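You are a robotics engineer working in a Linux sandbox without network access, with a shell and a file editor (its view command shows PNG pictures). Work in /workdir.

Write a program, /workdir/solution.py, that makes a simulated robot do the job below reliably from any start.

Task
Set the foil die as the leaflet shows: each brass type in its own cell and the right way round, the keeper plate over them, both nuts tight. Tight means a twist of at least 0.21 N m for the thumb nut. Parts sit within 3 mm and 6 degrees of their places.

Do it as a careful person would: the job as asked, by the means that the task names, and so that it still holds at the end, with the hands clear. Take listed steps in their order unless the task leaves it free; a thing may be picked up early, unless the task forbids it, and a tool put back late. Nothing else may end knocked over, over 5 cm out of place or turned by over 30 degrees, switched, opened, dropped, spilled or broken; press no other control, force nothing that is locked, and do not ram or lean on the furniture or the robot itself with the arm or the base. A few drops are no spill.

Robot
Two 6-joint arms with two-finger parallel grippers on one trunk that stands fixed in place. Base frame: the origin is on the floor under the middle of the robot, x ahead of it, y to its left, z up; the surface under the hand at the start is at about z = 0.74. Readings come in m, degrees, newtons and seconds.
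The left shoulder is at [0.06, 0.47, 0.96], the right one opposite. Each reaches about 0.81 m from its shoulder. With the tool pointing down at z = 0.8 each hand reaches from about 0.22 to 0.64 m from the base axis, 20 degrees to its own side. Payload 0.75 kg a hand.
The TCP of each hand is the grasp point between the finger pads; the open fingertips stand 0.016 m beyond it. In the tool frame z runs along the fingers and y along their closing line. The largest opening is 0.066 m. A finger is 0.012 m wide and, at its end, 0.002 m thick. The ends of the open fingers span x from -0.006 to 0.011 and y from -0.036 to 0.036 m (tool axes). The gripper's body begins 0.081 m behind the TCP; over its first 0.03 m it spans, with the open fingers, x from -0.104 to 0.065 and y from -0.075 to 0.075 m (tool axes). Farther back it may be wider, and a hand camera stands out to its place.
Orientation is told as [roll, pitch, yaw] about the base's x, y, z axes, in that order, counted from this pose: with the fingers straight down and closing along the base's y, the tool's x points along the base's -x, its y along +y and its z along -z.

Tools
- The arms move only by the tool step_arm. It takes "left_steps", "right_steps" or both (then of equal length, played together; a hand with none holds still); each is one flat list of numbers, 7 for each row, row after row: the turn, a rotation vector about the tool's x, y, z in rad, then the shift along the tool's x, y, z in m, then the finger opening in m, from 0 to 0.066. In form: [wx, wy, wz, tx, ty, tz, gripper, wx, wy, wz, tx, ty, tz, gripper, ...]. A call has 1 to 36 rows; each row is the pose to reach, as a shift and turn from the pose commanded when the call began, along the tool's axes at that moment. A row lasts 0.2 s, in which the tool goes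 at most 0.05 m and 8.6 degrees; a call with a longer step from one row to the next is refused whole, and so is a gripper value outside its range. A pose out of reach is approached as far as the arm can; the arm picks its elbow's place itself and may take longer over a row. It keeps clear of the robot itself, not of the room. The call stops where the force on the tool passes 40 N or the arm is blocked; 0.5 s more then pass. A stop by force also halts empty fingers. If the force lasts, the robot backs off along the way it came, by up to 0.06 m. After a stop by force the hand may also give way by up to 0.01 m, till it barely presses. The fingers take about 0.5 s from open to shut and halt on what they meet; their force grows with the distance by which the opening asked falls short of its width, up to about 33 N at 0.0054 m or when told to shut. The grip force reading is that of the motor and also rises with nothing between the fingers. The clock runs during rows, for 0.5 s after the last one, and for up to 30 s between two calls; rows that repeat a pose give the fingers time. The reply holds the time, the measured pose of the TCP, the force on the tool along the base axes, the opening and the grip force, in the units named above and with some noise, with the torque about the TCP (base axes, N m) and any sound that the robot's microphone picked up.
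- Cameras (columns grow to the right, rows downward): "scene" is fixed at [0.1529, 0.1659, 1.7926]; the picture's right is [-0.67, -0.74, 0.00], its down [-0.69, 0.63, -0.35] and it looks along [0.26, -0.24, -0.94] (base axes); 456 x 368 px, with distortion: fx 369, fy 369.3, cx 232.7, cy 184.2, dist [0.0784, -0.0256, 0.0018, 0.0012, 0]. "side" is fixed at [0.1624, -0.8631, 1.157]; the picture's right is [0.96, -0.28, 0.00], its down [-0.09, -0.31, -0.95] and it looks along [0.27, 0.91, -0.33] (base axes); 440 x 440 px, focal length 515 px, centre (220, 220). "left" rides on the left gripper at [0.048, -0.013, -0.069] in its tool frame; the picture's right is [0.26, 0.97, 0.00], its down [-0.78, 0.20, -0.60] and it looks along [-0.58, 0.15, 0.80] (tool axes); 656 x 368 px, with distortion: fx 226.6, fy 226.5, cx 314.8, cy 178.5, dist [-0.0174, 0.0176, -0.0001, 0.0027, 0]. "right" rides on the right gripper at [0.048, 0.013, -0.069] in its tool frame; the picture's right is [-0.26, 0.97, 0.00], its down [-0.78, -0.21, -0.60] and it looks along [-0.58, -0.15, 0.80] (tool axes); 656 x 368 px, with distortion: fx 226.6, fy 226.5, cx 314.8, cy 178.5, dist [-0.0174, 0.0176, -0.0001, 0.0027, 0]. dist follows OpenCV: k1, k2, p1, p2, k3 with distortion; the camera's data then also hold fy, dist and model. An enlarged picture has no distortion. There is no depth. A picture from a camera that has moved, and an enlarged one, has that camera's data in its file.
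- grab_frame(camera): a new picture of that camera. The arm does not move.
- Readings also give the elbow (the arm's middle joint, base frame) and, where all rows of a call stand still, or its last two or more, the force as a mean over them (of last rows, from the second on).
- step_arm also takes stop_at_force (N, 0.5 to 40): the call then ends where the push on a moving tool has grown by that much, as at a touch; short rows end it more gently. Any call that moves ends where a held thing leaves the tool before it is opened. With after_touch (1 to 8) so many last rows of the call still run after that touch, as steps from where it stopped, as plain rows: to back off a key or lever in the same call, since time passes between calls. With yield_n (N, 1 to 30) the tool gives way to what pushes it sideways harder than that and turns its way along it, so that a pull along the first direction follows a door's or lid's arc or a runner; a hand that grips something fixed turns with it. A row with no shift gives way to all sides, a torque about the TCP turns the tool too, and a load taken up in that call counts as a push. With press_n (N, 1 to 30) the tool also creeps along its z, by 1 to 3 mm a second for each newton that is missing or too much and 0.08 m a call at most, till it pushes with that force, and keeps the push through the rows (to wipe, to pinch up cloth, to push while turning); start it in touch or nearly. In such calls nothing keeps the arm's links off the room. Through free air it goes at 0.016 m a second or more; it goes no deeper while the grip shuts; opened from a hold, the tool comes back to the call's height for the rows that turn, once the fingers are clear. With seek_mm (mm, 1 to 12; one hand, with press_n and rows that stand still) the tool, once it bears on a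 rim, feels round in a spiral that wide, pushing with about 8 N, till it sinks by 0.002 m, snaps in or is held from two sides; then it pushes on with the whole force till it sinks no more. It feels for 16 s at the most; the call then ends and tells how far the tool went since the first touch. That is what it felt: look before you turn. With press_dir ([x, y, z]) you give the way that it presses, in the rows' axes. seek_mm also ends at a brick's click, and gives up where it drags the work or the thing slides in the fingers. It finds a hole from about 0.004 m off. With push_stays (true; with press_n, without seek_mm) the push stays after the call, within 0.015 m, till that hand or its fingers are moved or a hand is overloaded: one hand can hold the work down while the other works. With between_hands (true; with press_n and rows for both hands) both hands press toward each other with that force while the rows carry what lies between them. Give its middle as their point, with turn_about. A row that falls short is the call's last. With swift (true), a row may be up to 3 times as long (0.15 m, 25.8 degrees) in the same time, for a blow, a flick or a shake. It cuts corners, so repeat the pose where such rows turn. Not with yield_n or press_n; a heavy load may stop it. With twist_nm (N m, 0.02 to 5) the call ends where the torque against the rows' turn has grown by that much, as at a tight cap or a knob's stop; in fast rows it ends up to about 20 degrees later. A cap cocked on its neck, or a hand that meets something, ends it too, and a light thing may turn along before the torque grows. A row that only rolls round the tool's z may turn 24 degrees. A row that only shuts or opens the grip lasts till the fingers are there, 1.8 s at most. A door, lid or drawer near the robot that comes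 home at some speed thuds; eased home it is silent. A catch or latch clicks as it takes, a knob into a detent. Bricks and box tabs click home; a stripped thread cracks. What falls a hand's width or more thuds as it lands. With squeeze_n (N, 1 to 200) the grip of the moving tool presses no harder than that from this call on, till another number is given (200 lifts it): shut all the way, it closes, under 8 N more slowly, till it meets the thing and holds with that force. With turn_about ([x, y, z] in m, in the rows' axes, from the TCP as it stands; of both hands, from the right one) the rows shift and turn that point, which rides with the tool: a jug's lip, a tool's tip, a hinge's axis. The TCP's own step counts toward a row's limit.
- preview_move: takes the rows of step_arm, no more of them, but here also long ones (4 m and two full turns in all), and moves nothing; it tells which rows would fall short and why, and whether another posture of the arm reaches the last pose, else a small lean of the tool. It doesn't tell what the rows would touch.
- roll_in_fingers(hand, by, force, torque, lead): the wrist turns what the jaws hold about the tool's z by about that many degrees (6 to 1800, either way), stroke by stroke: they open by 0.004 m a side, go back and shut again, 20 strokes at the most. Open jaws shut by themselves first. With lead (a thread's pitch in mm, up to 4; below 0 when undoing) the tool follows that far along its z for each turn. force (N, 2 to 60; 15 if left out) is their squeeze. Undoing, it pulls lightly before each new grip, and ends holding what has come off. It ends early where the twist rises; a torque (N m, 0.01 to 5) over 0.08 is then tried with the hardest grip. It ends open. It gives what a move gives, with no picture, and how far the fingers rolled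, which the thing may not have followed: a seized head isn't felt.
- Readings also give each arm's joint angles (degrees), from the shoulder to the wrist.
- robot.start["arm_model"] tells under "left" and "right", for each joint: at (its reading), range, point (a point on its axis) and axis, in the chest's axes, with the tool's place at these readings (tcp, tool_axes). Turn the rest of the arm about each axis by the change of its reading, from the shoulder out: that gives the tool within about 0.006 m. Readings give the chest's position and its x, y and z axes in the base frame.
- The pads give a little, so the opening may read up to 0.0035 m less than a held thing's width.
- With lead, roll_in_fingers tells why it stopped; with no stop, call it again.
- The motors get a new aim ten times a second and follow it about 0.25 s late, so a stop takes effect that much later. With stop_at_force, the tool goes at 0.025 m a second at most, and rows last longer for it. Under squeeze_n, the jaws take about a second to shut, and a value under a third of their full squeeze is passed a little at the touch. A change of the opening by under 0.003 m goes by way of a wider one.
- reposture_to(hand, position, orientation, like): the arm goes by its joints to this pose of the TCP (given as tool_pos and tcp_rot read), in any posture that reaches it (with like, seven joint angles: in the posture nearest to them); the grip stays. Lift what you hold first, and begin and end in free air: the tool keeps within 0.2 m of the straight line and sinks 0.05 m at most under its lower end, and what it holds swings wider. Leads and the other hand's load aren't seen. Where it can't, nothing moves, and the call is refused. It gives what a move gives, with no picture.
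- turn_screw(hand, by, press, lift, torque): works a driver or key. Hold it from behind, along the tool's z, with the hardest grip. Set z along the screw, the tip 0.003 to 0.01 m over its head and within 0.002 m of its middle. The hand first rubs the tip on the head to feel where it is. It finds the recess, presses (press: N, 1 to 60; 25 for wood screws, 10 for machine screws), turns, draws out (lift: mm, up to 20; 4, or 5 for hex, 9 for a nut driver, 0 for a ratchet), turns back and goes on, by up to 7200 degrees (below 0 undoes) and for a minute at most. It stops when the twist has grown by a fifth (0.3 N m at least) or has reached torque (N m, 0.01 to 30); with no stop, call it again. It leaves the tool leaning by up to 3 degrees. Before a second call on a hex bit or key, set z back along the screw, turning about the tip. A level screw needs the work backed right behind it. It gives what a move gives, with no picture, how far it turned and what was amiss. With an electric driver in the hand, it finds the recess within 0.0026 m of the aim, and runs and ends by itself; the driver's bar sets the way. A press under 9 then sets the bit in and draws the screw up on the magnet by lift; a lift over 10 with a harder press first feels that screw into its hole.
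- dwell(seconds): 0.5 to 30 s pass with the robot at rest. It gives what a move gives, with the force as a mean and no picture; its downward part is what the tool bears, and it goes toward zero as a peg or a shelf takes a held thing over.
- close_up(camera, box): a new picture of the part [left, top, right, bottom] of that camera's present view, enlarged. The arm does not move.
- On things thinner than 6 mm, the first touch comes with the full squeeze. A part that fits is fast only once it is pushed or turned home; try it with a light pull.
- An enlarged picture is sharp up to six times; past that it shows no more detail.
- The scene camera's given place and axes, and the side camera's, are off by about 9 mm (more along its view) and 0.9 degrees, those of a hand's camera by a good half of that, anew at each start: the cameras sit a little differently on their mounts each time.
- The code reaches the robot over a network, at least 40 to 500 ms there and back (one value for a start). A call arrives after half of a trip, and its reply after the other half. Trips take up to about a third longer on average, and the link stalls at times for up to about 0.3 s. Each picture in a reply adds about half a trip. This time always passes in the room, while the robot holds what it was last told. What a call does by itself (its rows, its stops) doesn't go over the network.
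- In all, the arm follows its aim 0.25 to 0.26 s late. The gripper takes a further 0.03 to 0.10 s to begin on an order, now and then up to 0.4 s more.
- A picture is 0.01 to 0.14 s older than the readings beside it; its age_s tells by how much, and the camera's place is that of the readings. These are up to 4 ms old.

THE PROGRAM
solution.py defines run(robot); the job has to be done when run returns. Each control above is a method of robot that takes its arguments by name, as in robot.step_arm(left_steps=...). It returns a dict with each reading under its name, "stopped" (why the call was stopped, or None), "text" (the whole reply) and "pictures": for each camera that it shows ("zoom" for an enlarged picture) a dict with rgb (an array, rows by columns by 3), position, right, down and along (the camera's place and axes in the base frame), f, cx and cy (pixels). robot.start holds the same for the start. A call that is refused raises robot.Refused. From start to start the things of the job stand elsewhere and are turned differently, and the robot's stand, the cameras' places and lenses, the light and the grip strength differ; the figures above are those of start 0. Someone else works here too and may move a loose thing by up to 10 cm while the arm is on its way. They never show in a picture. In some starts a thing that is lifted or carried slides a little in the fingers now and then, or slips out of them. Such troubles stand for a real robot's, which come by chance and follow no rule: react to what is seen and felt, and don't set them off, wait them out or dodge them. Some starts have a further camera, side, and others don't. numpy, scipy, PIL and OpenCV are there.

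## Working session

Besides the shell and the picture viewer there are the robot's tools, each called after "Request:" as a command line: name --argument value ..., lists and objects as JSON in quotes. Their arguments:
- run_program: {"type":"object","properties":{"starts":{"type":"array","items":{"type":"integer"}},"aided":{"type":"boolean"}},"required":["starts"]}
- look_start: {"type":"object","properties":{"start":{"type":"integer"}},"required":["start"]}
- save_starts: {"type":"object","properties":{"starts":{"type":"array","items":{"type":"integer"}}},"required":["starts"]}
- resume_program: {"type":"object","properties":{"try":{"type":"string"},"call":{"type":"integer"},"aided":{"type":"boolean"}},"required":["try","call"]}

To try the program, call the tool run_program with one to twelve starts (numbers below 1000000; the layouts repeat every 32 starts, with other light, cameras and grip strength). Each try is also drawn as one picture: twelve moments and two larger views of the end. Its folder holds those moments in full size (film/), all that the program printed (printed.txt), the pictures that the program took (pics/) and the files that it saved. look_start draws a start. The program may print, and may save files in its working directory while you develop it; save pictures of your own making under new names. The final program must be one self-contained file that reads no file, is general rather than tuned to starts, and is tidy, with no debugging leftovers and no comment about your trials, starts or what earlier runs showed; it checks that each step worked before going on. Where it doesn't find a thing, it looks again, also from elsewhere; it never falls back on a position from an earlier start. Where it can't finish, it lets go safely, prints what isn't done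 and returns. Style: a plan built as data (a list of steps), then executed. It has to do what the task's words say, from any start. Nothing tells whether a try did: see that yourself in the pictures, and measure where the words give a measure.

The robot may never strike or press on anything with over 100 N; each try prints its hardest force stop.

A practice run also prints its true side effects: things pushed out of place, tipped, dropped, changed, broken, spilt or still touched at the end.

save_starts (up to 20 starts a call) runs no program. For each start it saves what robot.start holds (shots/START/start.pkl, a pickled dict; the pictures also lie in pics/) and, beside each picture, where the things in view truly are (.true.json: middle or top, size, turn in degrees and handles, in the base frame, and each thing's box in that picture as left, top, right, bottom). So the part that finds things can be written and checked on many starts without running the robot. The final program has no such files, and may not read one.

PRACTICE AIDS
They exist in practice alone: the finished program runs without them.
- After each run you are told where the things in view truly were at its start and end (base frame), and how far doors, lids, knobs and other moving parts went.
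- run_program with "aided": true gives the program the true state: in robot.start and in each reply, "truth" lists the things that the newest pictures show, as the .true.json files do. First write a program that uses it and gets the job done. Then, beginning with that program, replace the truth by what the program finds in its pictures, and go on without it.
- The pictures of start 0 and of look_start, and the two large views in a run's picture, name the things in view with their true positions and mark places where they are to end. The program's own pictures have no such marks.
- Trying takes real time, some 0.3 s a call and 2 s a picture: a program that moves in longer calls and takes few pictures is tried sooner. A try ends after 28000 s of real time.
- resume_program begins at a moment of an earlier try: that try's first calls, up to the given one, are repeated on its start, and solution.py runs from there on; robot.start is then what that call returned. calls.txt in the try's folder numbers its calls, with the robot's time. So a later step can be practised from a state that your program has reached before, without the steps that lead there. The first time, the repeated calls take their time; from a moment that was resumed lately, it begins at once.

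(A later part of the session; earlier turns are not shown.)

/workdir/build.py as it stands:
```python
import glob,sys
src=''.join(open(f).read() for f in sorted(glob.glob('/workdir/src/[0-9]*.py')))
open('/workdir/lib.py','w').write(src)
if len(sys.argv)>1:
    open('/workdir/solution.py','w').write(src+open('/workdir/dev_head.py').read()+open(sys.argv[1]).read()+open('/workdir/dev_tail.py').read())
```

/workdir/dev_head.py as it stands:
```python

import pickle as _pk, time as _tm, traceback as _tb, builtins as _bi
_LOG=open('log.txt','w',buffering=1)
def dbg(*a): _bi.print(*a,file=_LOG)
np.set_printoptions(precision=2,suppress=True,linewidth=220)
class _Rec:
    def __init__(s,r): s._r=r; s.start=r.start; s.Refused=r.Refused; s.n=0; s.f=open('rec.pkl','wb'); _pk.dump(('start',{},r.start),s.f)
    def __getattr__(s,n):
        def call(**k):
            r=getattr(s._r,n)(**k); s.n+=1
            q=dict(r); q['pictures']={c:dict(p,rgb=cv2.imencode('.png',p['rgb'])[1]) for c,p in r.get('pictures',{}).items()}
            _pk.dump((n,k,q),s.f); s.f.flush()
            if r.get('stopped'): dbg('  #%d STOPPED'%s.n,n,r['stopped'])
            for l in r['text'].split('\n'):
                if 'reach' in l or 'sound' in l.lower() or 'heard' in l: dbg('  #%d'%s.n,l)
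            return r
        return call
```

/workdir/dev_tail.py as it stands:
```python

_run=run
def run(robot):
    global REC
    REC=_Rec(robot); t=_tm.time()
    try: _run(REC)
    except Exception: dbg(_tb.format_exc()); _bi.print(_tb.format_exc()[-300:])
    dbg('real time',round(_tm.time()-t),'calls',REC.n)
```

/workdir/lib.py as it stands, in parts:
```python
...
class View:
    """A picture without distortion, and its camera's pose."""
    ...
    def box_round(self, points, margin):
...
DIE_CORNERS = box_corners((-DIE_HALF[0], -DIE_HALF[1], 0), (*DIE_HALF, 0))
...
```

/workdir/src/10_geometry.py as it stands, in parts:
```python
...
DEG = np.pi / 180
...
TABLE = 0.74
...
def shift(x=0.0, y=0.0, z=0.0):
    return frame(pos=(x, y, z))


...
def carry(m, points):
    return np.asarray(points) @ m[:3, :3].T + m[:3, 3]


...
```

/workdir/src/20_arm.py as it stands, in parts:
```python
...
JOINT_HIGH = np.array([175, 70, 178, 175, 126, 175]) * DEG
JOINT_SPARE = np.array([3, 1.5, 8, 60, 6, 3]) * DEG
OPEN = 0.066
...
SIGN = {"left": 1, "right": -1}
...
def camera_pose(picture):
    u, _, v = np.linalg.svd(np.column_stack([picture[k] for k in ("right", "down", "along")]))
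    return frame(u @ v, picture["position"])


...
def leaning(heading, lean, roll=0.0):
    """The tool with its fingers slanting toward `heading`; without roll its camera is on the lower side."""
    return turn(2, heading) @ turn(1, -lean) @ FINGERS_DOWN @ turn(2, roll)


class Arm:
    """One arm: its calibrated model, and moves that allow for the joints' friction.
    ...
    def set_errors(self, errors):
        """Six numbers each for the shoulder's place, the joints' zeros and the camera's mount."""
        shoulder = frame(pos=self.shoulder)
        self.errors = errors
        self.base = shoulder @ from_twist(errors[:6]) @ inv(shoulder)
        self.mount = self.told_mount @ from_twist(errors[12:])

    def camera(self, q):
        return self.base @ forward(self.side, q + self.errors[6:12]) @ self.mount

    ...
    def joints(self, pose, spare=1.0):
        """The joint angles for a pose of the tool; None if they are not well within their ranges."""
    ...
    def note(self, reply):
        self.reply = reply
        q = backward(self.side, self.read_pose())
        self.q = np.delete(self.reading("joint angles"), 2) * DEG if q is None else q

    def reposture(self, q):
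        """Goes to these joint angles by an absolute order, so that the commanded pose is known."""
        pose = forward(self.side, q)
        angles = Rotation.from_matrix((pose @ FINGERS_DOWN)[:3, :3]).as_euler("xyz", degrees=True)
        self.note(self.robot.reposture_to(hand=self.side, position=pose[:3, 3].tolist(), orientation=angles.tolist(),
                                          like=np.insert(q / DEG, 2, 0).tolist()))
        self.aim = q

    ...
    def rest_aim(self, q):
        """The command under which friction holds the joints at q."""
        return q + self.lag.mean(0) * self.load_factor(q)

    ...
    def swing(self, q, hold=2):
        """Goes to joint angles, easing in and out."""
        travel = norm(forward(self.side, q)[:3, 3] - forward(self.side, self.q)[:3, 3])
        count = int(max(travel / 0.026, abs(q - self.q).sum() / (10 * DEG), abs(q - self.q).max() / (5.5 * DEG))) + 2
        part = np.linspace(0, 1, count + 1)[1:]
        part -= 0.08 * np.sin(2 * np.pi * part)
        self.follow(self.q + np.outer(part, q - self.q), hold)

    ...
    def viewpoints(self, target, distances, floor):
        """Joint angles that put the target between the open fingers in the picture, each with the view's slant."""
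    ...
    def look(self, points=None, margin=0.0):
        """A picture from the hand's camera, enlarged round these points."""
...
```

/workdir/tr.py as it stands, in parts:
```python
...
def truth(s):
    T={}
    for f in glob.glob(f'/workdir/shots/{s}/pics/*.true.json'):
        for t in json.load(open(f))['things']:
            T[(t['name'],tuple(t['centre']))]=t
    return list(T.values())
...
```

```bash
cd /workdir; cat $(ls -d runs/* | tail -1)/log.txt
```

```text
457 0.8721374045801527 [ 0.46 -0.04  0.76  0.01  0.   -0.  ]
fingers left 56 0.8235294117647058 [-0.11  1.58  3.96 -3.35 -0.18  3.33]
die left [ 37.48  20.89 101.84  46.71  34.69 -42.2 ] 413 0.8 [17.19 -6.74  3.74 -3.55  9.86  7.86]
die left [52.25 29.66 73.32  0.07 57.78  0.62] 380 0.79 [ 4.58  3.73  1.09  0.34 -0.85  0.56]
die left [  38.41   31.89   81.96   13.74   32.88 -142.81] 437 0.89 [ 2.02 -0.73  0.59 -0.02  0.09 -0.02]
die left [  40.27   50.35   40.6     4.04   69.47 -131.88] 398 0.84 [ 0.4  -1.93  0.6  -0.11  0.26 -0.05]
die left [  64.36   41.45   54.22  -24.65   69.72 -135.15] 424 0.84 [-0.47  0.87 -0.36 -0.45 -0.29 -0.26]
die left [  65.1    23.45   92.8   -41.22   38.45 -115.43] 400 0.79 [ 0.15 -0.88  0.44 -0.07 -0.2  -0.11]
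die left [ 69.32  24.01  97.08 -45.79  37.1  103.27] 422 0.81 [ 0.27  0.01  0.64  0.01 -0.15 -0.03]
die left [ 52.59  20.61  93.67  -1.08  30.63 151.83] 433 0.88 [ 0.77  0.66 -0.59  0.29 -0.52  0.22]
die left [ 72.47  46.29  59.19 -36.63  50.86 152.05] 428 0.82 [ 0.21 -0.19  1.04 -0.16  0.06 -0.26]
die left [ 42.11  42.72  54.05  27.91  52.19 135.39] 456 0.87 [ 0.27 -1.2   0.24 -0.21  0.32  0.03]
misfit [0.7  1.38 1.88 2.2  2.33 1.5  1.02 2.94 2.03 2.3 ] [-27.11   7.17  -2.24   0.26   0.49  -0.42   0.76  -0.16  -0.26  -3.91  -3.84  -8.36   0.61  -1.32  -3.1    0.28  -0.21   0.06] [[ 0.19 -0.35  0.04  0.57 -0.06  0.13]
 [-0.08 -3.27 -0.66 -0.41 -0.23 -0.24]]
fingers right 54 0.7941176470588235 [ 0.82 -0.12  5.3   2.55  1.76 -1.75]
die right [ 45.73   7.02 119.23   2.38  19.16 -33.38] 417 0.84 [16.71  2.29  8.06  0.99 -1.53 -0.08]
die right [49.98 20.55 87.41 -1.67 52.68 63.94] 417 0.83 [ 2.46 -1.32 -1.39  0.57 -0.2   0.05]
die right [34.16 43.76 46.7  20.2  88.94 18.76] 445 0.88 [-1.35  0.38 -0.31 -0.58  0.08 -0.02]
die right [ 50.07  54.49  28.39  -1.35  77.27 153.28] 460 0.88 [-0.06  0.34  0.42  0.15  0.42 -0.05]
die right [ 70.31  35.17  80.11 -42.83  45.5  162.78] 452 0.86 [-0.51  0.35  0.6   0.22 -0.15  0.03]
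die right [ 23.76  34.16  80.2   42.28  45.12 167.95] 448 0.91 [-0.44 -0.21 -0.34 -0.28  0.42  0.2 ]
die right [  28.45   26.67   83.44   28.26   59.37 -117.14] 393 0.84 [-0.59 -0.24  0.21 -0.25  0.02  0.09]
die right [  60.97   27.45   77.98  -26.23   61.66 -129.65] 422 0.84 [-0.12 -0.13 -0.36 -0.05 -0.21 -0.01]
die right [  58.6    51.97   29.07  -20.17   96.71 -112.  ] 433 0.9 [ 0.14 -0.17 -0.3   0.13  0.32  0.01]
die right [  26.57   56.35   36.93   25.67   75.74 -170.48] 427 0.89 [-0.22  0.17 -0.04  0.05  0.28  0.11]
misfit [2.34 0.54 0.77 1.38 1.35 1.04 1.45 1.13 0.94 1.33] [-9.06 10.25 -1.34  0.02  0.2  -0.17 -0.31  0.   -0.13  0.55  2.12 -0.79 -0.53  0.19 -4.73 -0.25 -0.09 -0.1 ] [[ 0.12 -0.58 -0.27  0.36  0.18 -0.24]
 [-0.14 -2.68 -0.67 -0.3  -0.48  0.23]]
real time 114 calls 52
```

```bash
cd /workdir; cat > devlib.py <<'E'
def load_arms(robot, run='010_start0'):
    start=_pk.load(open(f'/workdir/runs/{run}/rec.pkl','rb'))[2]
    now=robot.start; robot.start=start
    die,cal=_pk.load(open(f'/workdir/runs/{run}/cal.pkl','rb'))
    A={s:Arm(robot,s) for s in SIGN}
    for s,a in A.items():
        e,a.tool_in_camera,a.lag,_,_=cal[s]; a.set_errors(e); a.lag_samples+=4; a.note(now); a.reposture(a.rest_aim(a.q))
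    return die,A
VIEWS=[]
def keep(name,v):
    _pk.dump((name,dict(rgb=v.rgb,f=v.f,cx=v.centre[0],cy=v.centre[1]),v.pose,v.hidden),_VF); _VF.flush(); return v
_VF=open('views.pkl','wb')
def scene_look(robot, pose, points, margin):
    start = robot.start["pictures"]["scene"]
    box = View(start, pose).box_round(points, margin)
    return View(robot.close_up(camera="scene", box=box)["pictures"]["zoom"], pose)
E
cat > e3_.py <<'E'
def run(robot):
    import sys; sys.path.insert(0,'/workdir')
    from tr import truth
    die,A=load_arms(robot)
    T=truth(0)
    def visit(a,target,dist,cost,floor=TABLE+.075):
        c=a.viewpoints(np.array(target),dist,floor)
        q=min(c,key=lambda c:cost(c[1],a.camera(c[0]))+0.03*abs(c[0]-a.q).sum())[0]
        a.swing(q,hold=2)
    for s,a in A.items():
        home=a.q
        a.swing(a.joints(shift(.35,.3*SIGN[s],.9)@leaning(-.5*SIGN[s],10*DEG)))
        mine=[t for t in T if t['centre'][1]*SIGN[s]>0 and 'keeper' not in t['name']]
        for t in mine:
            p=np.array(t['centre'])+(0,0,.008)
            visit(a,p,(.15,.17,.2),lambda sl,c:sl+3*norm(c[:3,3]-p))
            keep(t['name']+' top',a.look(p,.02))
        for t in mine[:2]+[t for t in mine if 'nut' in t['name']]:
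            p=np.array(t['centre'])
            visit(a,p,(.17,.2),lambda sl,c:abs(sl-65*DEG))
            keep(t['name']+' side',a.look(p,.02))
        p=np.array([.633,-.018,.765])
        for az in (-90,-135,-180):
            d=np.array([np.cos(az*DEG),-SIGN[s]*np.sin(az*DEG),1.])/2**.5
            visit(a,p,(.17,.2,.25,.3),lambda sl,c:norm(c[:3,3]-p-.2*d)*10)
            keep('keeper all',a.look(p,.1))
            keep('keeper mid',a.look(p,.025))
            keep('keeper end',a.look(p+(0,.1*SIGN[s],0),.03))
        p=carry(die,(0,.115*SIGN[s],0))
        for az,up in ((0,1.5),(90,.5),(180,.5),(135,3)):
            d=np.array([np.cos(az*DEG),SIGN[s]*np.sin(az*DEG),up]); d/=norm(d)
            visit(a,p,(.15,.17,.2,.25),lambda sl,c:norm(c[:3,3]-p-.16*d)*10)
            keep('die all',a.look(carry(die,DIE_CORNERS),.005))
            keep('stud',a.look(p,.02))
            keep('cells',a.look(carry(die,(0,.04*SIGN[s],0)),.025))
        a.swing(a.joints(shift(.35,.3*SIGN[s],.9)@leaning(-.5*SIGN[s],10*DEG)))
        a.swing(home)
    pose=camera_pose(robot.start['pictures']['scene'])
    keep('scene all',scene_look(robot,pose,None,0))
    keep('scene die',scene_look(robot,pose,carry(die,DIE_CORNERS),.01))
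    for t in T: keep('scene '+t['name'],scene_look(robot,pose,np.array(t['centre']),.14 if 'keeper' in t['name'] else .02))
E
cat devlib.py e3_.py > e3.py; python3 build.py e3.py; tail -3 runs/010_start0/calls.txt
```

```text
50 145.7 s close_up
51 153.9 s step_arm
52 156.7 s step_arm
```

Request:
resume_program --try "010_start0" --call 52

```text
start 0: the program ran to its end; ended at 342 s after 81 calls; force stops 1, the hardest at 40 N; side effects: none; picture: runs/011_start0/film.png
truly, at the start (base frame, m): letter b type middle [0.372, -0.122, 0.754], turned -167.0 degrees; letter r type middle [0.516, 0.156, 0.754], turned 156.0 degrees; letter i type middle [0.562, 0.253, 0.754], turned -106.0 degrees; letter m type middle [0.24, -0.216, 0.754], turned -161.0 degrees; letter c type middle [0.341, 0.047, 0.754], turned 51.0 degrees; letter a type middle [0.393, -0.324, 0.754], turned -10.0 degrees; letter s type middle [0.477, 0.31, 0.754], turned -162.0 degrees; letter k type middle [0.523, -0.333, 0.754], turned 62.0 degrees; diamond type middle [0.411, 0.233, 0.754], turned -119.0 degrees; letter n type middle [0.484, -0.246, 0.754], turned -14.0 degrees; letter o type middle [0.481, 0.218, 0.754], turned -81.0 degrees; figure eight type middle [0.466, -0.298, 0.754], turned -99.0 degrees; diamond type middle [0.577, 0.205, 0.754], turned -85.0 degrees; keeper plate middle [0.633, -0.018, 0.761], turned -85.0 degrees; thumb nut middle [0.651, 0.158, 0.75], turned -102.0 degrees; thumb nut middle [0.601, -0.228, 0.75], turned -83.0 degrees
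truly, at the end (base frame, m): letter b type middle [0.372, -0.122, 0.754], turned -167.0 degrees; letter r type middle [0.516, 0.156, 0.754], turned 156.0 degrees; letter i type middle [0.562, 0.253, 0.754], turned -106.0 degrees; letter m type middle [0.24, -0.216, 0.754], turned -161.0 degrees; letter c type middle [0.341, 0.047, 0.754], turned 51.0 degrees; letter a type middle [0.393, -0.324, 0.754], turned -10.0 degrees; letter s type middle [0.477, 0.31, 0.754], turned -162.0 degrees; letter k type middle [0.523, -0.333, 0.754], turned 62.0 degrees; diamond type middle [0.411, 0.233, 0.754], turned -119.0 degrees; letter n type middle [0.484, -0.246, 0.754], turned -14.0 degrees; letter o type middle [0.481, 0.218, 0.754], turned -81.0 degrees; figure eight type middle [0.466, -0.298, 0.754], turned -99.0 degrees; diamond type middle [0.577, 0.205, 0.754], turned -85.0 degrees; keeper plate middle [0.633, -0.018, 0.761], turned -85.0 degrees; thumb nut middle [0.651, 0.158, 0.75], turned -102.0 degrees; thumb nut middle [0.601, -0.228, 0.75], turned -83.0 degrees
 File "solution.py", line 273, in swing
    self.follow(self.q + np.outer(part, q - self.q), hold)
    ~~~~~~~~~~~^^^^^^^^^^^^^^^^^^^^^^^^^^^^^^^^^^^^^^^^^^^
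  File "solution.py", line 260, in follow
    raise Trouble(f"the {self.side} arm was stopped")
<run_path>.Trouble: the right arm was stopped
```

```bash
cd /workdir; d=$(ls -d runs/* | tail -1); echo $d; cat $d/log.txt
```

```text
runs/011_start0
  #75 right hand out of reach, approached as far as the arm can: row 7 (row 7: the arm would meet the robot's body; short by 0.004 m and 0.0 degrees)
  #80 STOPPED step_arm stopped in row 2 (right hand): the force on the tool passed its limit at 40 N (the readings are from after the stop); the commanded pose is now the measured one
Traceback (most recent call last):
  File "solution.py", line 680, in run
    try: _run(REC)
         ~~~~^^^^^
  File "solution.py", line 658, in run
    visit(a,p,(.17,.2,.25,.3),lambda sl,c:norm(c[:3,3]-p-.2*d)*10)
    ~~~~~^^^^^^^^^^^^^^^^^^^^^^^^^^^^^^^^^^^^^^^^^^^^^^^^^^^^^^^^^
  File "solution.py", line 642, in visit
    a.swing(q,hold=2)
    ~~~~~~~^^^^^^^^^^
  File "solution.py", line 273, in swing
    self.follow(self.q + np.outer(part, q - self.q), hold)
    ~~~~~~~~~~~^^^^^^^^^^^^^^^^^^^^^^^^^^^^^^^^^^^^^^^^^^^
  File "solution.py", line 260, in follow
    raise Trouble(f"the {self.side} arm was stopped")
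<run_path>.Trouble: the right arm was stopped

real time 136 calls 81
```

```bash
cd /workdir; cat > rec.py <<'E'
import pickle,cv2,numpy as np
np.set_printoptions(precision=2,suppress=True,linewidth=220)
def items(path):
    f=open(path,'rb'); out=[]
    while True:
        try: out.append(pickle.load(f))
        except EOFError: return out
def rec(run): return items(f'/workdir/runs/{run}/rec.pkl')
def sheet(ims,cols,w=None,name='a'):
    ims=[i if w is None else cv2.resize(i,(w,round(i.shape[0]*w/i.shape[1])),interpolation=cv2.INTER_AREA) for i in ims]
    H=max(i.shape[0] for i in ims); W=max(i.shape[1] for i in ims)
    ims=[np.pad(i if i.ndim==3 else np.dstack([i]*3),((0,H-i.shape[0]),(0,W-i.shape[1]),(0,0))) for i in ims]
    while len(ims)%cols: ims.append(ims[0]*0)
    cv2.imwrite(f'/workdir/v/{name}.png',np.vstack([np.hstack(ims[k:k+cols]) for k in range(0,len(ims),cols)])[...,::-1])
E
python3 -c "
from rec import *
R=rec('011_start0')
for i in range(72,82):
    n,k,r=R[i]; print(i,n,r.get('right_tool_pos'),r.get('right_joint angles'),r.get('right_contact_force'),r.get('left_tool_pos'))
print(R[75][2]['text'][:900])
V=items('runs/011_start0/views.pkl'); print([ (i,v[0]) for i,v in enumerate(V)])
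"
```

```text
72 step_arm [0.3112, -0.1525, 0.8463] [63.0, 11.8, 0.0, 131.5, -79.8, 23.8, 81.8] [3.6, 8.5, -4.0] [0.2716, 0.5587, 0.9309]
73 step_arm [0.3026, -0.1514, 0.846] [63.8, 11.1, 0.0, 132.7, -81.7, 23.0, 82.4] [2.0, 5.3, -1.0] [0.2716, 0.5587, 0.931]
74 close_up None None None None
75 step_arm [0.2126, -0.2054, 0.8494] [77.3, -1.7, 0.0, 150.0, -82.4, 27.3, 92.4] [3.9, 8.3, -4.6] [0.2716, 0.5587, 0.931]
76 close_up None None None None
77 step_arm [0.5711, -0.1887, 0.8512] [36.4, 35.8, 0.0, 87.6, -47.7, 31.4, 73.4] [-1.4, -2.0, -1.2] [0.2716, 0.5587, 0.9311]
78 close_up None None None None
79 step_arm [0.6532, -0.0722, 0.8981] [29.9, 65.9, 0.0, 19.3, 16.7, 59.4, -109.3] [-31.3, -17.0, 7.8] [0.2715, 0.5588, 0.9314]
80 step_arm [0.6568, -0.0712, 0.9221] [29.7, 65.4, 0.0, 16.6, 17.0, 60.2, -110.5] [-5.5, -2.8, 0.7] [0.2715, 0.5588, 0.9314]
81 reposture_to [0.6554, -0.0722, 0.92] [29.7, 66.8, 0.0, 13.8, 16.5, 62.4, -109.6] [-3.4, -1.6, -0.3] [0.2715, 0.5588, 0.9314]
time: 325.9
left_tool_pos: [0.2716, 0.5587, 0.931]
left_tcp_rot: [-0.3, -9.6, -0.5]
left_contact_force: [1.3, -0.1, -0.2]
left_torque: [-0.02, -0.02, 0.0]
left_opening: 0.066
left_grip_force: 0.1
left_joint angles: [-26.8, -24.6, 0.0, 140.2, 5.6, 56.1, -30.2]
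left_elbow: [-0.0031, 0.438, 1.2583]
right_tool_pos: [0.2126, -0.2054, 0.8494]
right_tcp_rot: [-21.2, -32.4, 65.8]
right_contact_force: [3.9, 8.3, -4.6]
right_torque: [0.11, 0.22, 0.23]
right_opening: 0.066
right_grip_force: 0.0
right_joint angles: [77.3, -1.7, 0.0, 150.0, -82.4, 27.3, 92.4]
right_elbow: [0.0709, -0.4211, 1.2618]
right hand out of reach, approached as far as the arm can: row 7 (row 7: the arm would meet the robot's body; short by 0.004 m and 0.0 degrees)
right joints allow a turn about the tool's z of: [80.0, 0.0]
chest position: [0.0001, 0.0, 0.96]
chest axes: [[1.0, 0.0, 0.0], [0.0, 1.0, 0.0], [0.0, 0.0, 1.0]]
[(0, 'letter r type top'), (1, 'letter i type top'), (2, 'letter c type top'), (3, 'letter s type top'), (4, 'diamond type top'), (5, 'letter o type top'), (6, 'diamond type top'), (7, 'thumb nut top'), (8, 'letter r type side'), (9, 'letter i type side'), (10, 'thumb nut side'), (11, 'keeper all'), (12, 'keeper mid'), (13, 'keeper end'), (14, 'keeper all'), (15, 'keeper mid'), (16, 'keeper end'), (17, 'keeper all'), (18, 'keeper mid'), (19, 'keeper end'), (20, 'die all'), (21, 'stud'), (22, 'cells'), (23, 'die all'), (24, 'stud'), (25, 'cells'), (26, 'die all'), (27, 'stud'), (28, 'cells'), (29, 'die all'), (30, 'stud'), (31, 'cells'), (32, 'letter b type top'), (33, 'letter m type top'), (34, 'letter a type top'), (35, 'letter k type top'), (36, 'letter n type top'), (37, 'figure eight type top'), (38, 'thumb nut top'), (39, 'letter b type side'), (40, 'letter m type side'), (41, 'thumb nut side')]
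```

View /workdir/runs/011_start0/film.png

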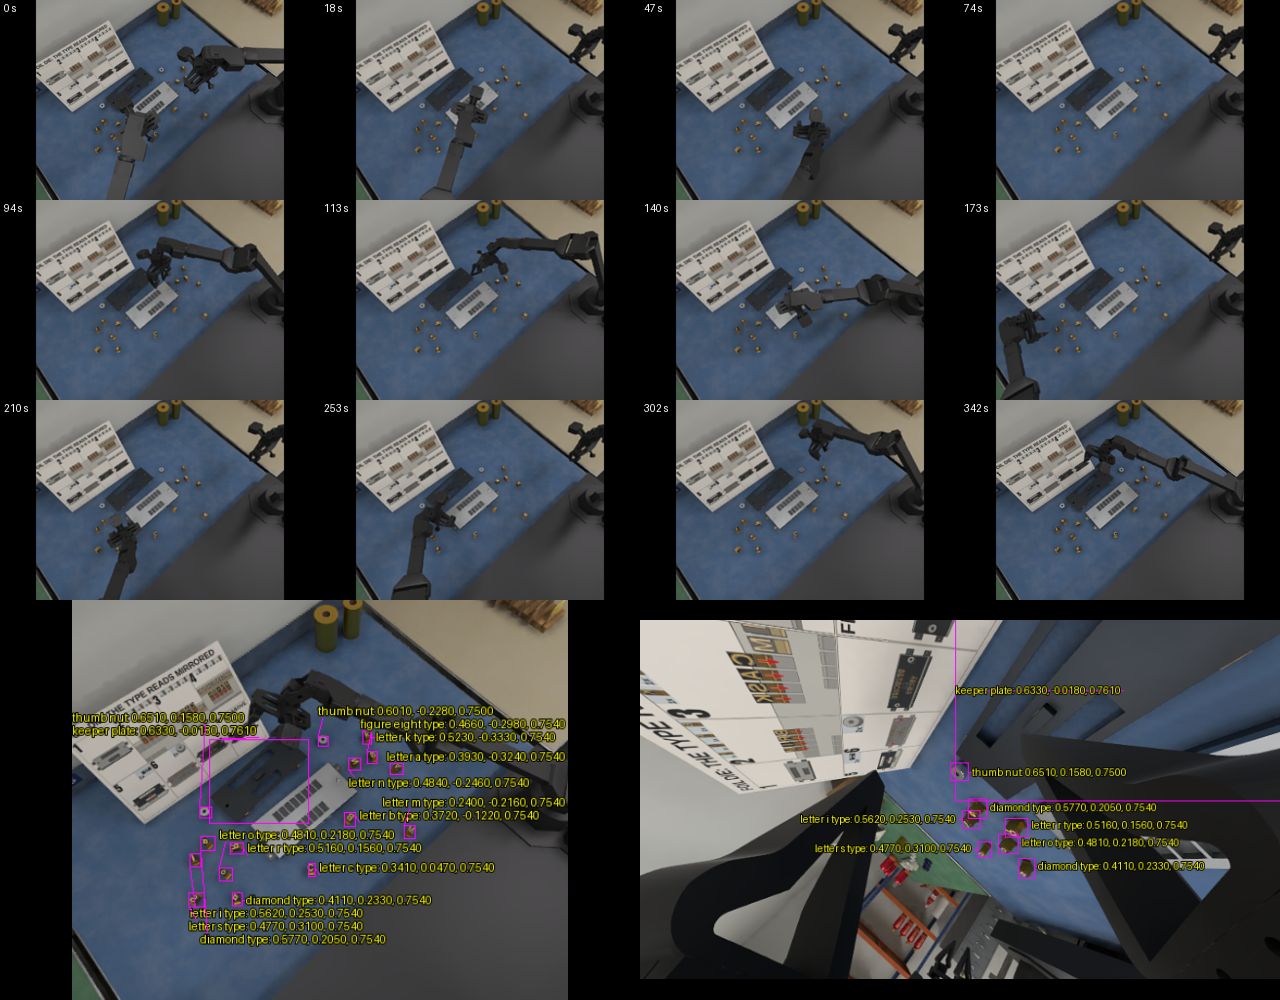

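```bash
cd /workdir; python3 -c "
from rec import *
for run in ('010_start0','011_start0'):
  for n,k,r in rec(run):
    if n=='step_arm':
        s='left' if 'left_steps' in k else 'right'
        q=r[s+'_joint angles']
        if q[3]<50: print(q[3],q[1],r[s+'_contact_force'],end=' | ')
V=items('runs/011_start0/views.pkl')
sheet([V[i][1]['rgb'] for i in (0,1,2,3,4,5,6,7,32,33,34,35,36,37,38)],4,w=420)
"
```

```text
40.6 50.4 [-2.2, 2.6, -2.2] | 46.7 43.8 [-3.4, -1.7, -2.0] | 27.9 54.7 [13.7, 14.9, 2.9] | 29.1 52.0 [-10.0, -18.1, -4.8] | 36.8 56.5 [16.8, 9.4, -0.1] | 34.1 60.4 [-1.1, 1.8, -0.8] | 43.0 55.7 [2.3, -0.7, 0.1] | 32.3 61.1 [1.9, 0.3, -1.7] | 36.8 58.8 [-1.9, 0.7, -1.1] | 30.1 65.3 [15.0, -11.9, -0.6] | 29.5 62.2 [12.5, -9.2, 1.8] | 26.1 65.9 [3.3, -4.6, -0.3] | 45.6 52.5 [-5.3, 4.7, -2.7] | 40.5 57.2 [-18.3, -3.6, -1.4] | 19.3 65.9 [-31.3, -17.0, 7.8] | 16.6 65.4 [-5.5, -2.8, 0.7] | 
```

View /workdir/v/a.png

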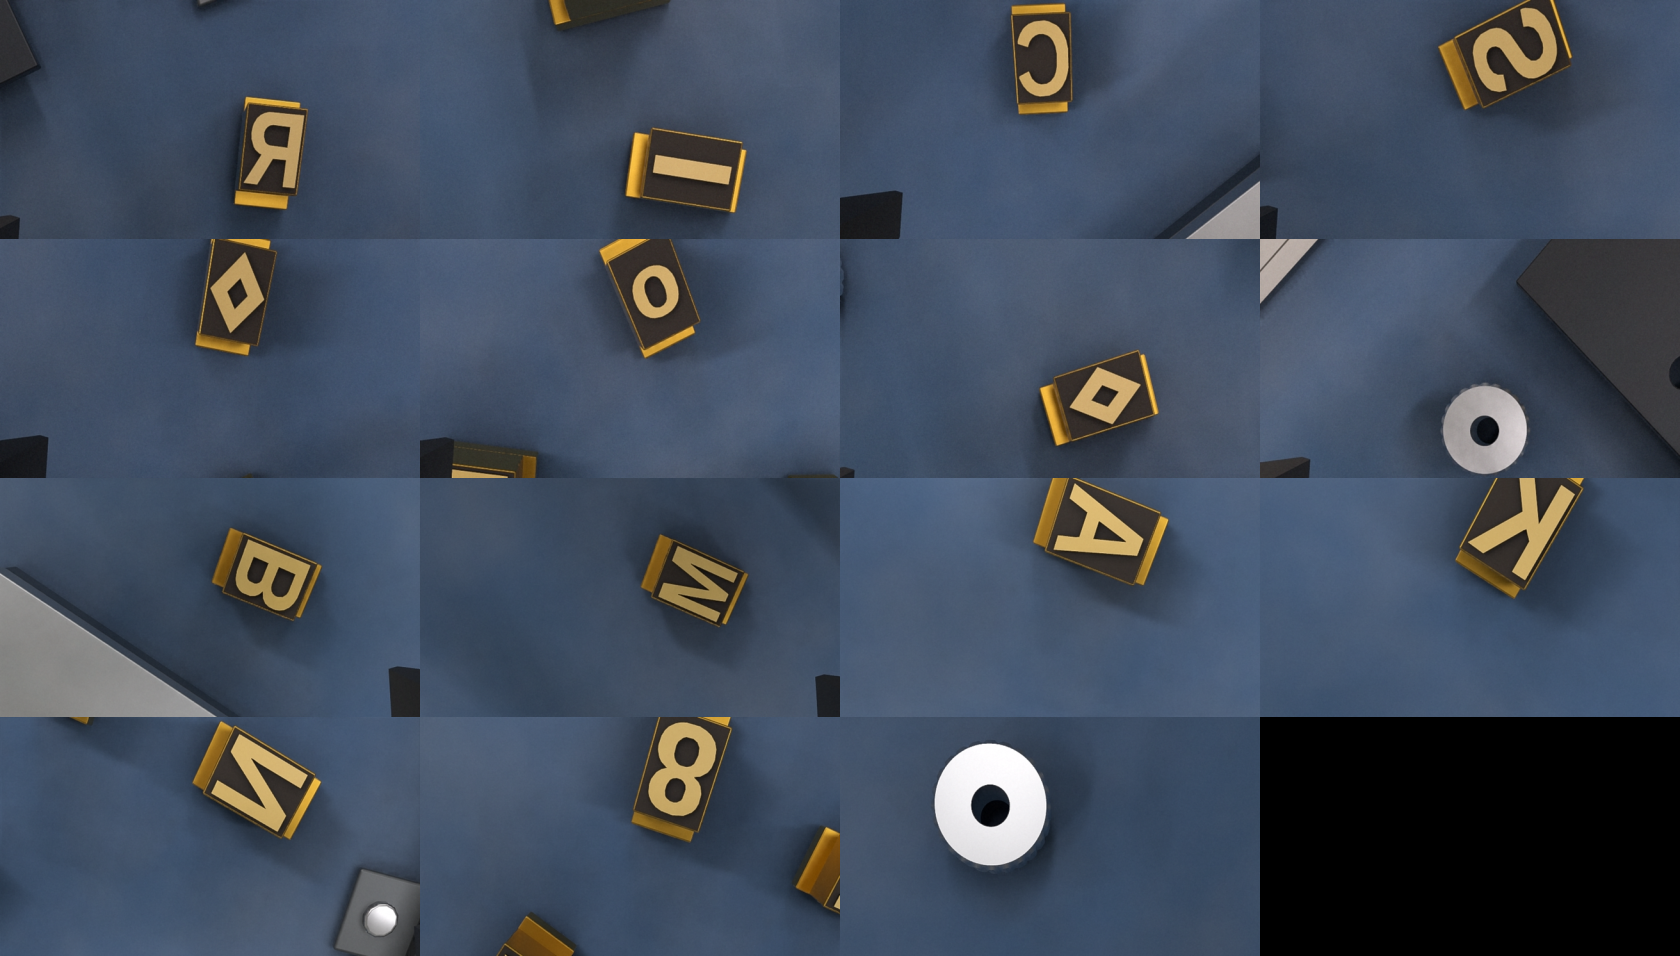

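```bash
cd /workdir; python3 -c "
from rec import *
V=items('runs/011_start0/views.pkl')
sheet([V[i][1]['rgb'] for i in (8,9,10,39,40,41,11,12,13,14,15,17)],3,w=560)
sheet([V[i][1]['rgb'] for i in (20,21,22,23,24,25,26,27,28,29,30,31)],3,w=560,name='b')
"
```

```text
(no output)
```

View /workdir/v/a.png

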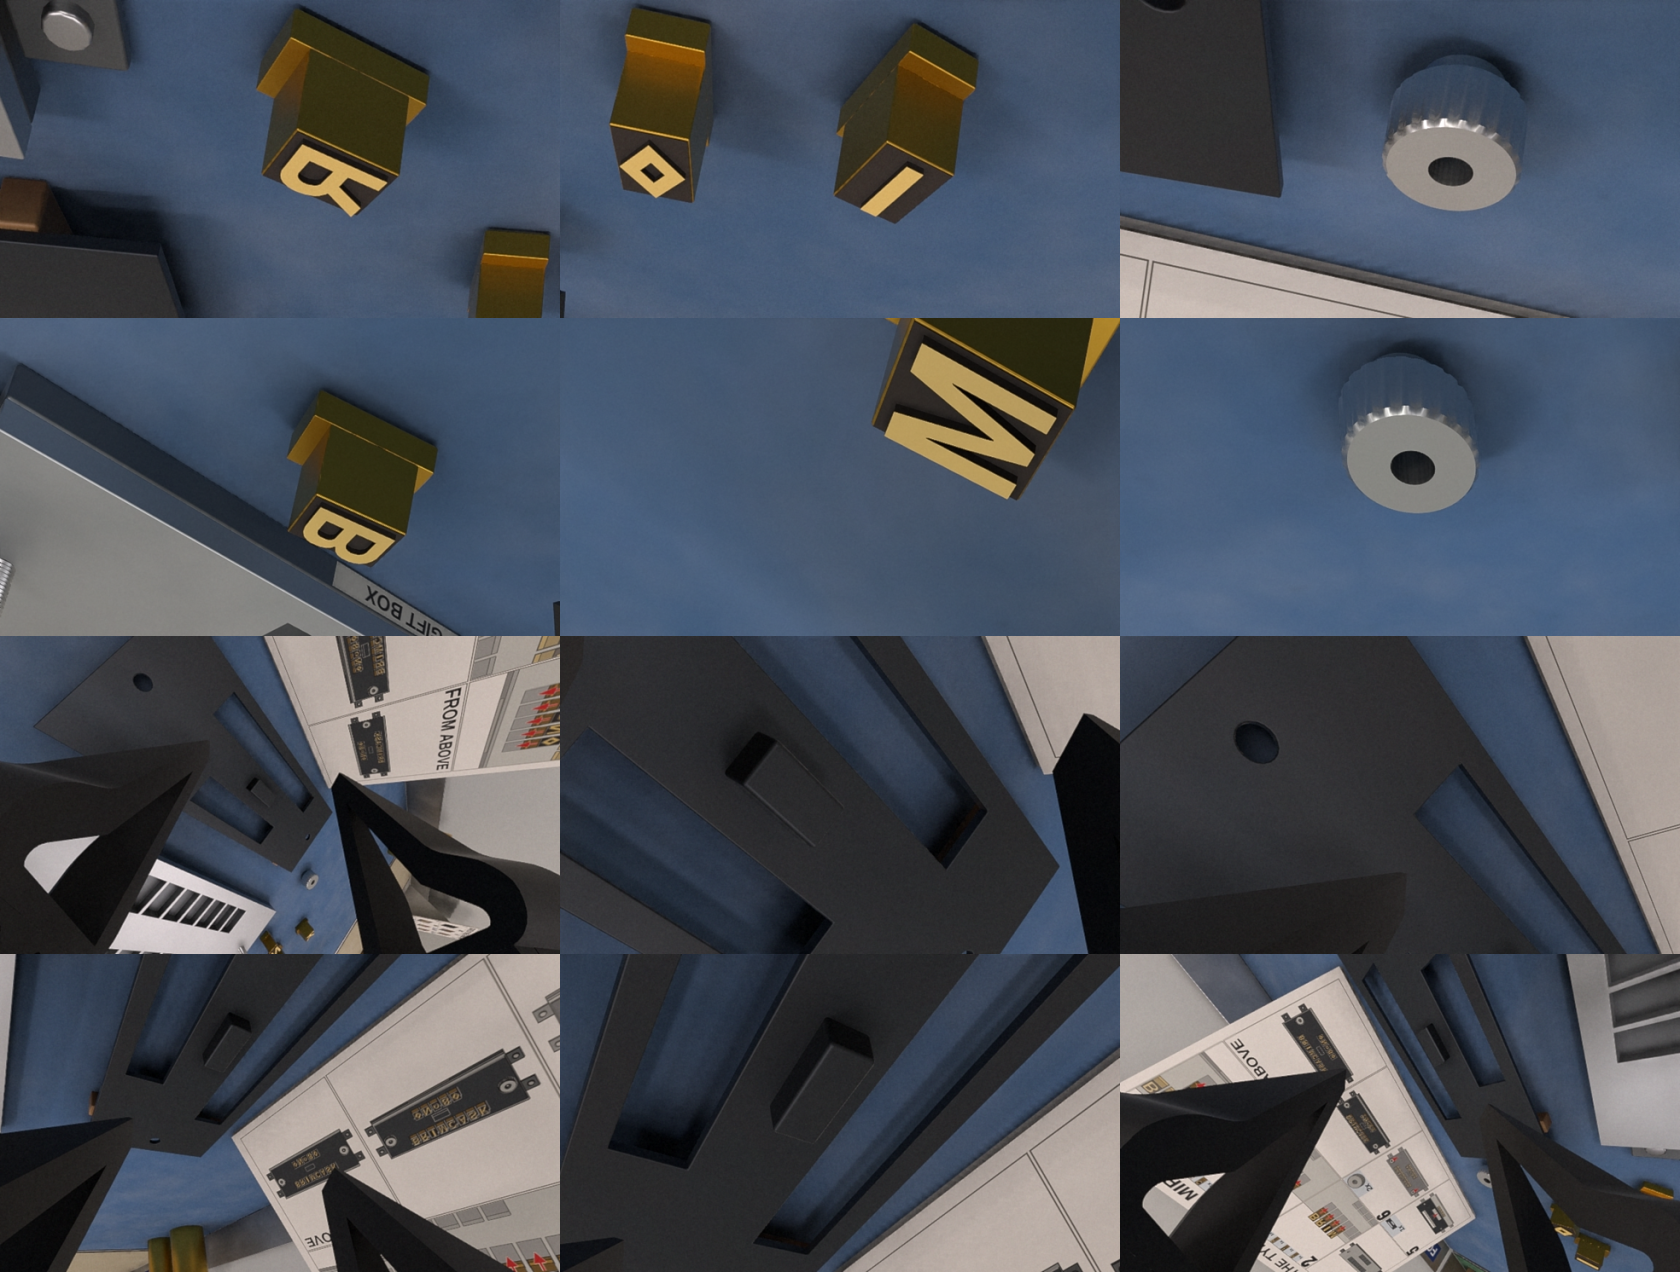

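View /workdir/v/b.png

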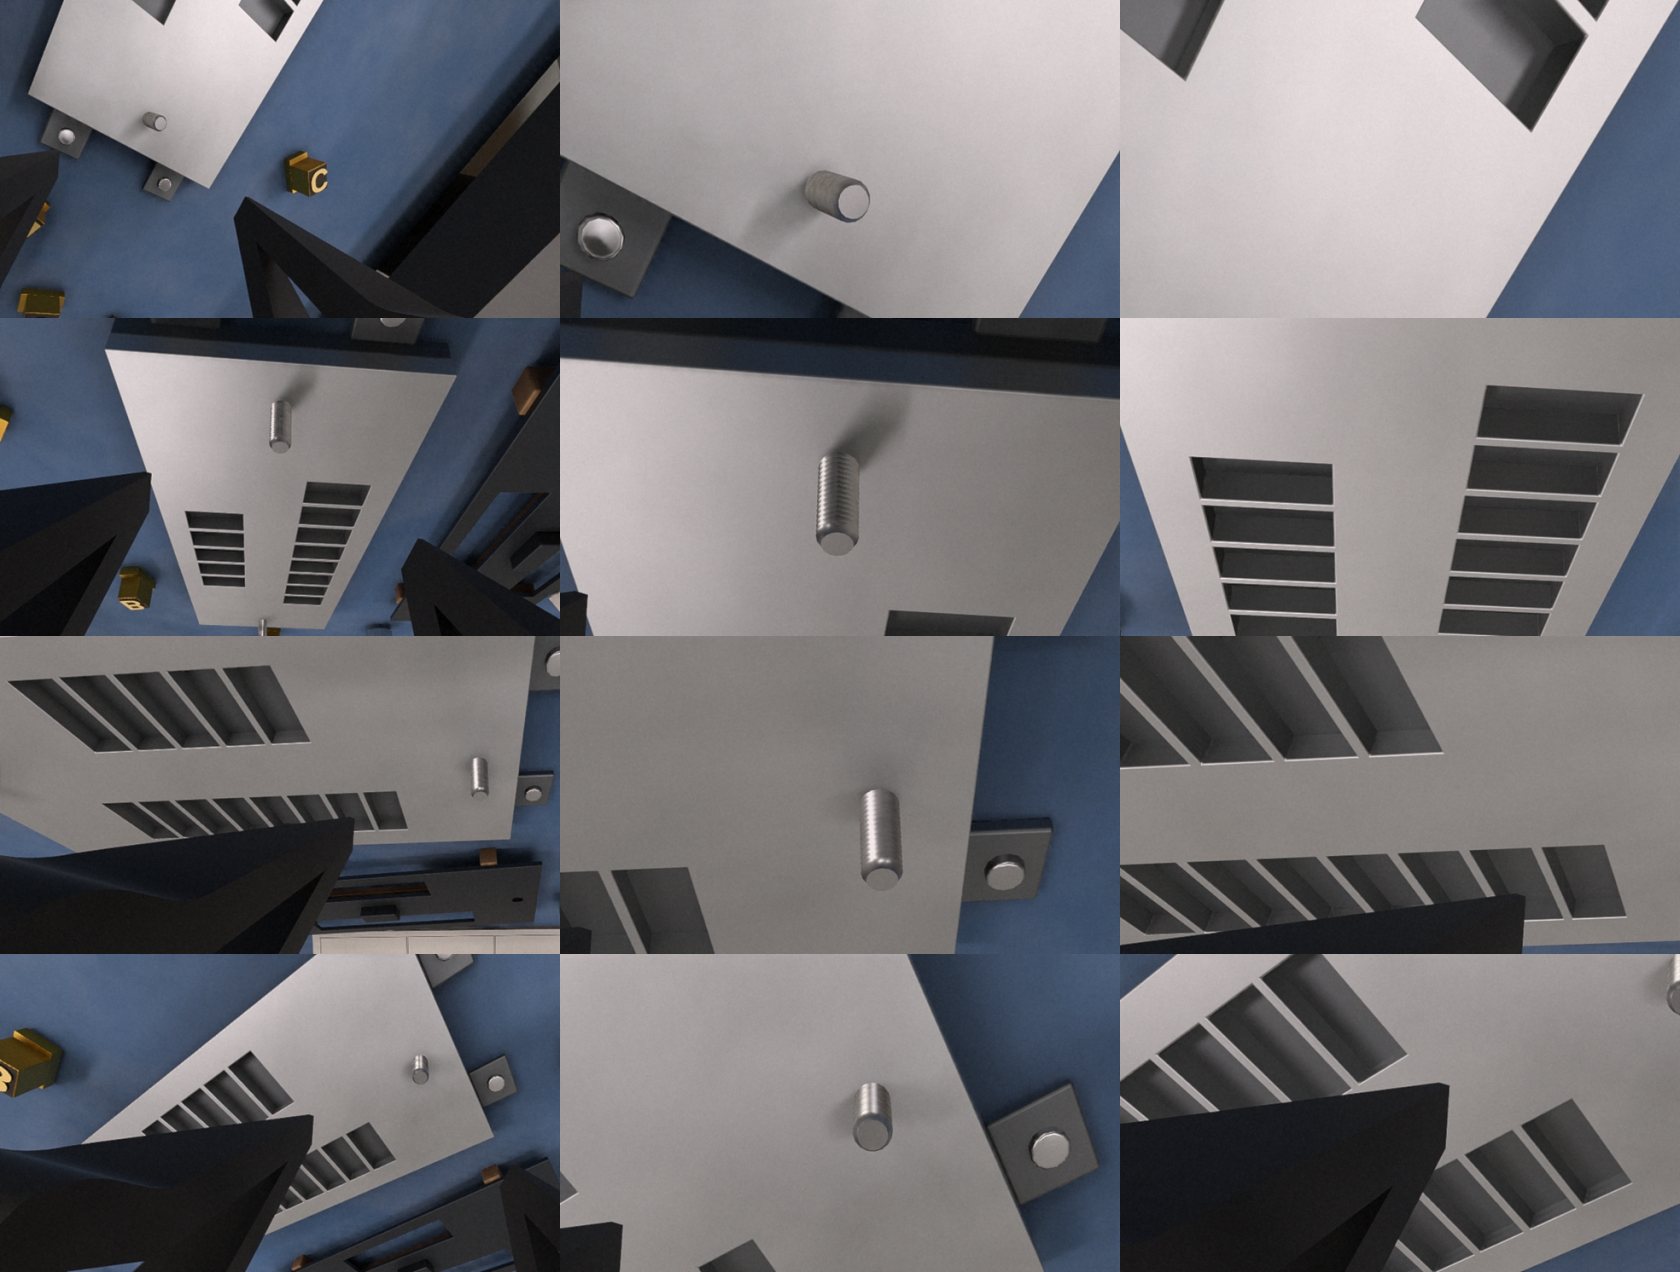

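```bash
cd /workdir; sed -i 's/JOINT_SPARE = np.array(\[3, 1.5, 8, 60, 6, 3\])/JOINT_SPARE = np.array([3, 1.5, 11, 60, 6, 3])/' src/20_arm.py
cat > e3_.py <<'E'
def run(robot):
    import sys; sys.path.insert(0,'/workdir')
    from tr import truth
    die,A=load_arms(robot)
    T=truth(0)
    off=np.array([-.018,.009,0])
    def visit(a,target,dist,cost,floor=TABLE+.065):
        c=a.viewpoints(np.array(target),dist,floor)
        q=min(c,key=lambda c:cost(c[1],a.camera(c[0]))+0.03*abs(c[0]-a.q).sum()+(c[0][2]>135*DEG))[0]
        a.swing(q,hold=2)
    pose=camera_pose(robot.start['pictures']['scene'])
    keep('scene all',scene_look(robot,pose,None,0))
    keep('scene die',scene_look(robot,pose,carry(die,DIE_CORNERS),.01))
    for t in T: keep('scene '+t['name'],scene_look(robot,pose,np.array(t['centre'])+off,.1 if 'keeper' in t['name'] else .02))
    for s,a in A.items():
        home=a.q
        a.swing(a.joints(shift(.35,.3*SIGN[s],.9)@leaning(-.5*SIGN[s],10*DEG)))
        mine=[t for t in T if t['centre'][1]*SIGN[s]>0 and 'keeper' not in t['name']]
        for t in mine:
            p=np.array(t['centre'])+(0,0,.008)+off
            visit(a,p,(.13,.15,.17,.2),lambda sl,c:sl+3*norm(c[:3,3]-p))
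            keep(t['name']+' top',a.look(p,.013))
        for t in [t for t in mine if 'nut' in t['name']]:
            p=np.array(t['centre'])+off
            visit(a,p,(.2,.25,.3),lambda sl,c:abs(sl-80*DEG),floor=TABLE+.04)
            keep(t['name']+' side',a.look(p,.02))
        if s=='right':
          p=np.array([.633,-.018,.765])+off
          for az in (-90,-135,-180):
            d=np.array([np.cos(az*DEG),-SIGN[s]*np.sin(az*DEG),1.])/2**.5
            visit(a,p,(.17,.2,.25,.3),lambda sl,c:norm(c[:3,3]-p-.2*d)*10)
            keep('keeper all',a.look(p,.1))
            keep('keeper mid',a.look(p,.025))
            keep('keeper end',a.look(p+(0,.1*SIGN[s],0),.03))
          p=carry(die,(0,.115*SIGN[s],0))
          for az,up in ((90,.4),(180,.4)):
            d=np.array([np.cos(az*DEG),SIGN[s]*np.sin(az*DEG),up]); d/=norm(d)
            visit(a,p,(.15,.17,.2,.25),lambda sl,c:norm(c[:3,3]-p-.16*d)*10)
            keep('die all',a.look(carry(die,DIE_CORNERS),.005))
            keep('stud',a.look(p,.02))
        a.swing(a.joints(shift(.35,.3*SIGN[s],.9)@leaning(-.5*SIGN[s],10*DEG)))
        a.swing(home)
E
cat devlib.py e3_.py > e3.py; python3 build.py e3.py
```

```text
(no output)
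```

Request:
resume_program --try "010_start0" --call 52

```text
start 0: the program ran to its end; ended at 322 s after 82 calls; force stops 0; side effects: none; picture: runs/012_start0/film.png
truly, at the start (base frame, m): letter b type middle [0.372, -0.122, 0.754], turned -167.0 degrees; letter r type middle [0.516, 0.156, 0.754], turned 156.0 degrees; letter i type middle [0.562, 0.253, 0.754], turned -106.0 degrees; letter m type middle [0.24, -0.216, 0.754], turned -161.0 degrees; letter c type middle [0.341, 0.047, 0.754], turned 51.0 degrees; letter a type middle [0.393, -0.324, 0.754], turned -10.0 degrees; letter s type middle [0.477, 0.31, 0.754], turned -162.0 degrees; letter k type middle [0.523, -0.333, 0.754], turned 62.0 degrees; diamond type middle [0.411, 0.233, 0.754], turned -119.0 degrees; letter n type middle [0.484, -0.246, 0.754], turned -14.0 degrees; letter o type middle [0.481, 0.218, 0.754], turned -81.0 degrees; figure eight type middle [0.466, -0.298, 0.754], turned -99.0 degrees; diamond type middle [0.577, 0.205, 0.754], turned -85.0 degrees; keeper plate middle [0.633, -0.018, 0.761], turned -85.0 degrees; thumb nut middle [0.651, 0.158, 0.75], turned -102.0 degrees; thumb nut middle [0.601, -0.228, 0.75], turned -83.0 degrees
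truly, at the end (base frame, m): letter b type middle [0.372, -0.122, 0.754], turned -167.0 degrees; letter r type middle [0.516, 0.156, 0.754], turned 156.0 degrees; letter i type middle [0.562, 0.253, 0.754], turned -106.0 degrees; letter m type middle [0.24, -0.216, 0.754], turned -161.0 degrees; letter c type middle [0.341, 0.047, 0.754], turned 51.0 degrees; letter a type middle [0.393, -0.324, 0.754], turned -10.0 degrees; letter s type middle [0.477, 0.31, 0.754], turned -162.0 degrees; letter k type middle [0.523, -0.333, 0.754], turned 62.0 degrees; diamond type middle [0.411, 0.233, 0.754], turned -119.0 degrees; letter n type middle [0.484, -0.246, 0.754], turned -14.0 degrees; letter o type middle [0.481, 0.218, 0.754], turned -81.0 degrees; figure eight type middle [0.466, -0.298, 0.754], turned -99.0 degrees; diamond type middle [0.577, 0.205, 0.754], turned -85.0 degrees; keeper plate middle [0.633, -0.018, 0.761], turned -85.0 degrees; thumb nut middle [0.651, 0.158, 0.75], turned -102.0 degrees; thumb nut middle [0.601, -0.228, 0.75], turned -83.0 degrees
```

```bash
cd /workdir; d=$(ls -d runs/* | tail -1); echo $d; cat $d/log.txt; python3 -c "
from rec import *
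V=items('$d/views.pkl'); print([(i,v[0]) for i,v in enumerate(V)])
sheet([V[i][1]['rgb'] for i in range(18)],6,w=280)
"
```

```text
runs/012_start0
real time 131 calls 82
[(0, 'scene all'), (1, 'scene die'), (2, 'scene letter b type'), (3, 'scene letter r type'), (4, 'scene letter i type'), (5, 'scene letter m type'), (6, 'scene letter c type'), (7, 'scene letter a type'), (8, 'scene letter s type'), (9, 'scene letter k type'), (10, 'scene diamond type'), (11, 'scene letter n type'), (12, 'scene letter o type'), (13, 'scene figure eight type'), (14, 'scene diamond type'), (15, 'scene keeper plate'), (16, 'scene thumb nut'), (17, 'scene thumb nut'), (18, 'letter r type top'), (19, 'letter i type top'), (20, 'letter c type top'), (21, 'letter s type top'), (22, 'diamond type top'), (23, 'letter o type top'), (24, 'diamond type top'), (25, 'thumb nut top'), (26, 'thumb nut side'), (27, 'letter b type top'), (28, 'letter m type top'), (29, 'letter a type top'), (30, 'letter k type top'), (31, 'letter n type top'), (32, 'figure eight type top'), (33, 'thumb nut top'), (34, 'thumb nut side'), (35, 'keeper all'), (36, 'keeper mid'), (37, 'keeper end'), (38, 'keeper all'), (39, 'keeper mid'), (40, 'keeper end'), (41, 'keeper all'), (42, 'keeper mid'), (43, 'keeper end'), (44, 'die all'), (45, 'stud'), (46, 'die all'), (47, 'stud')]
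```

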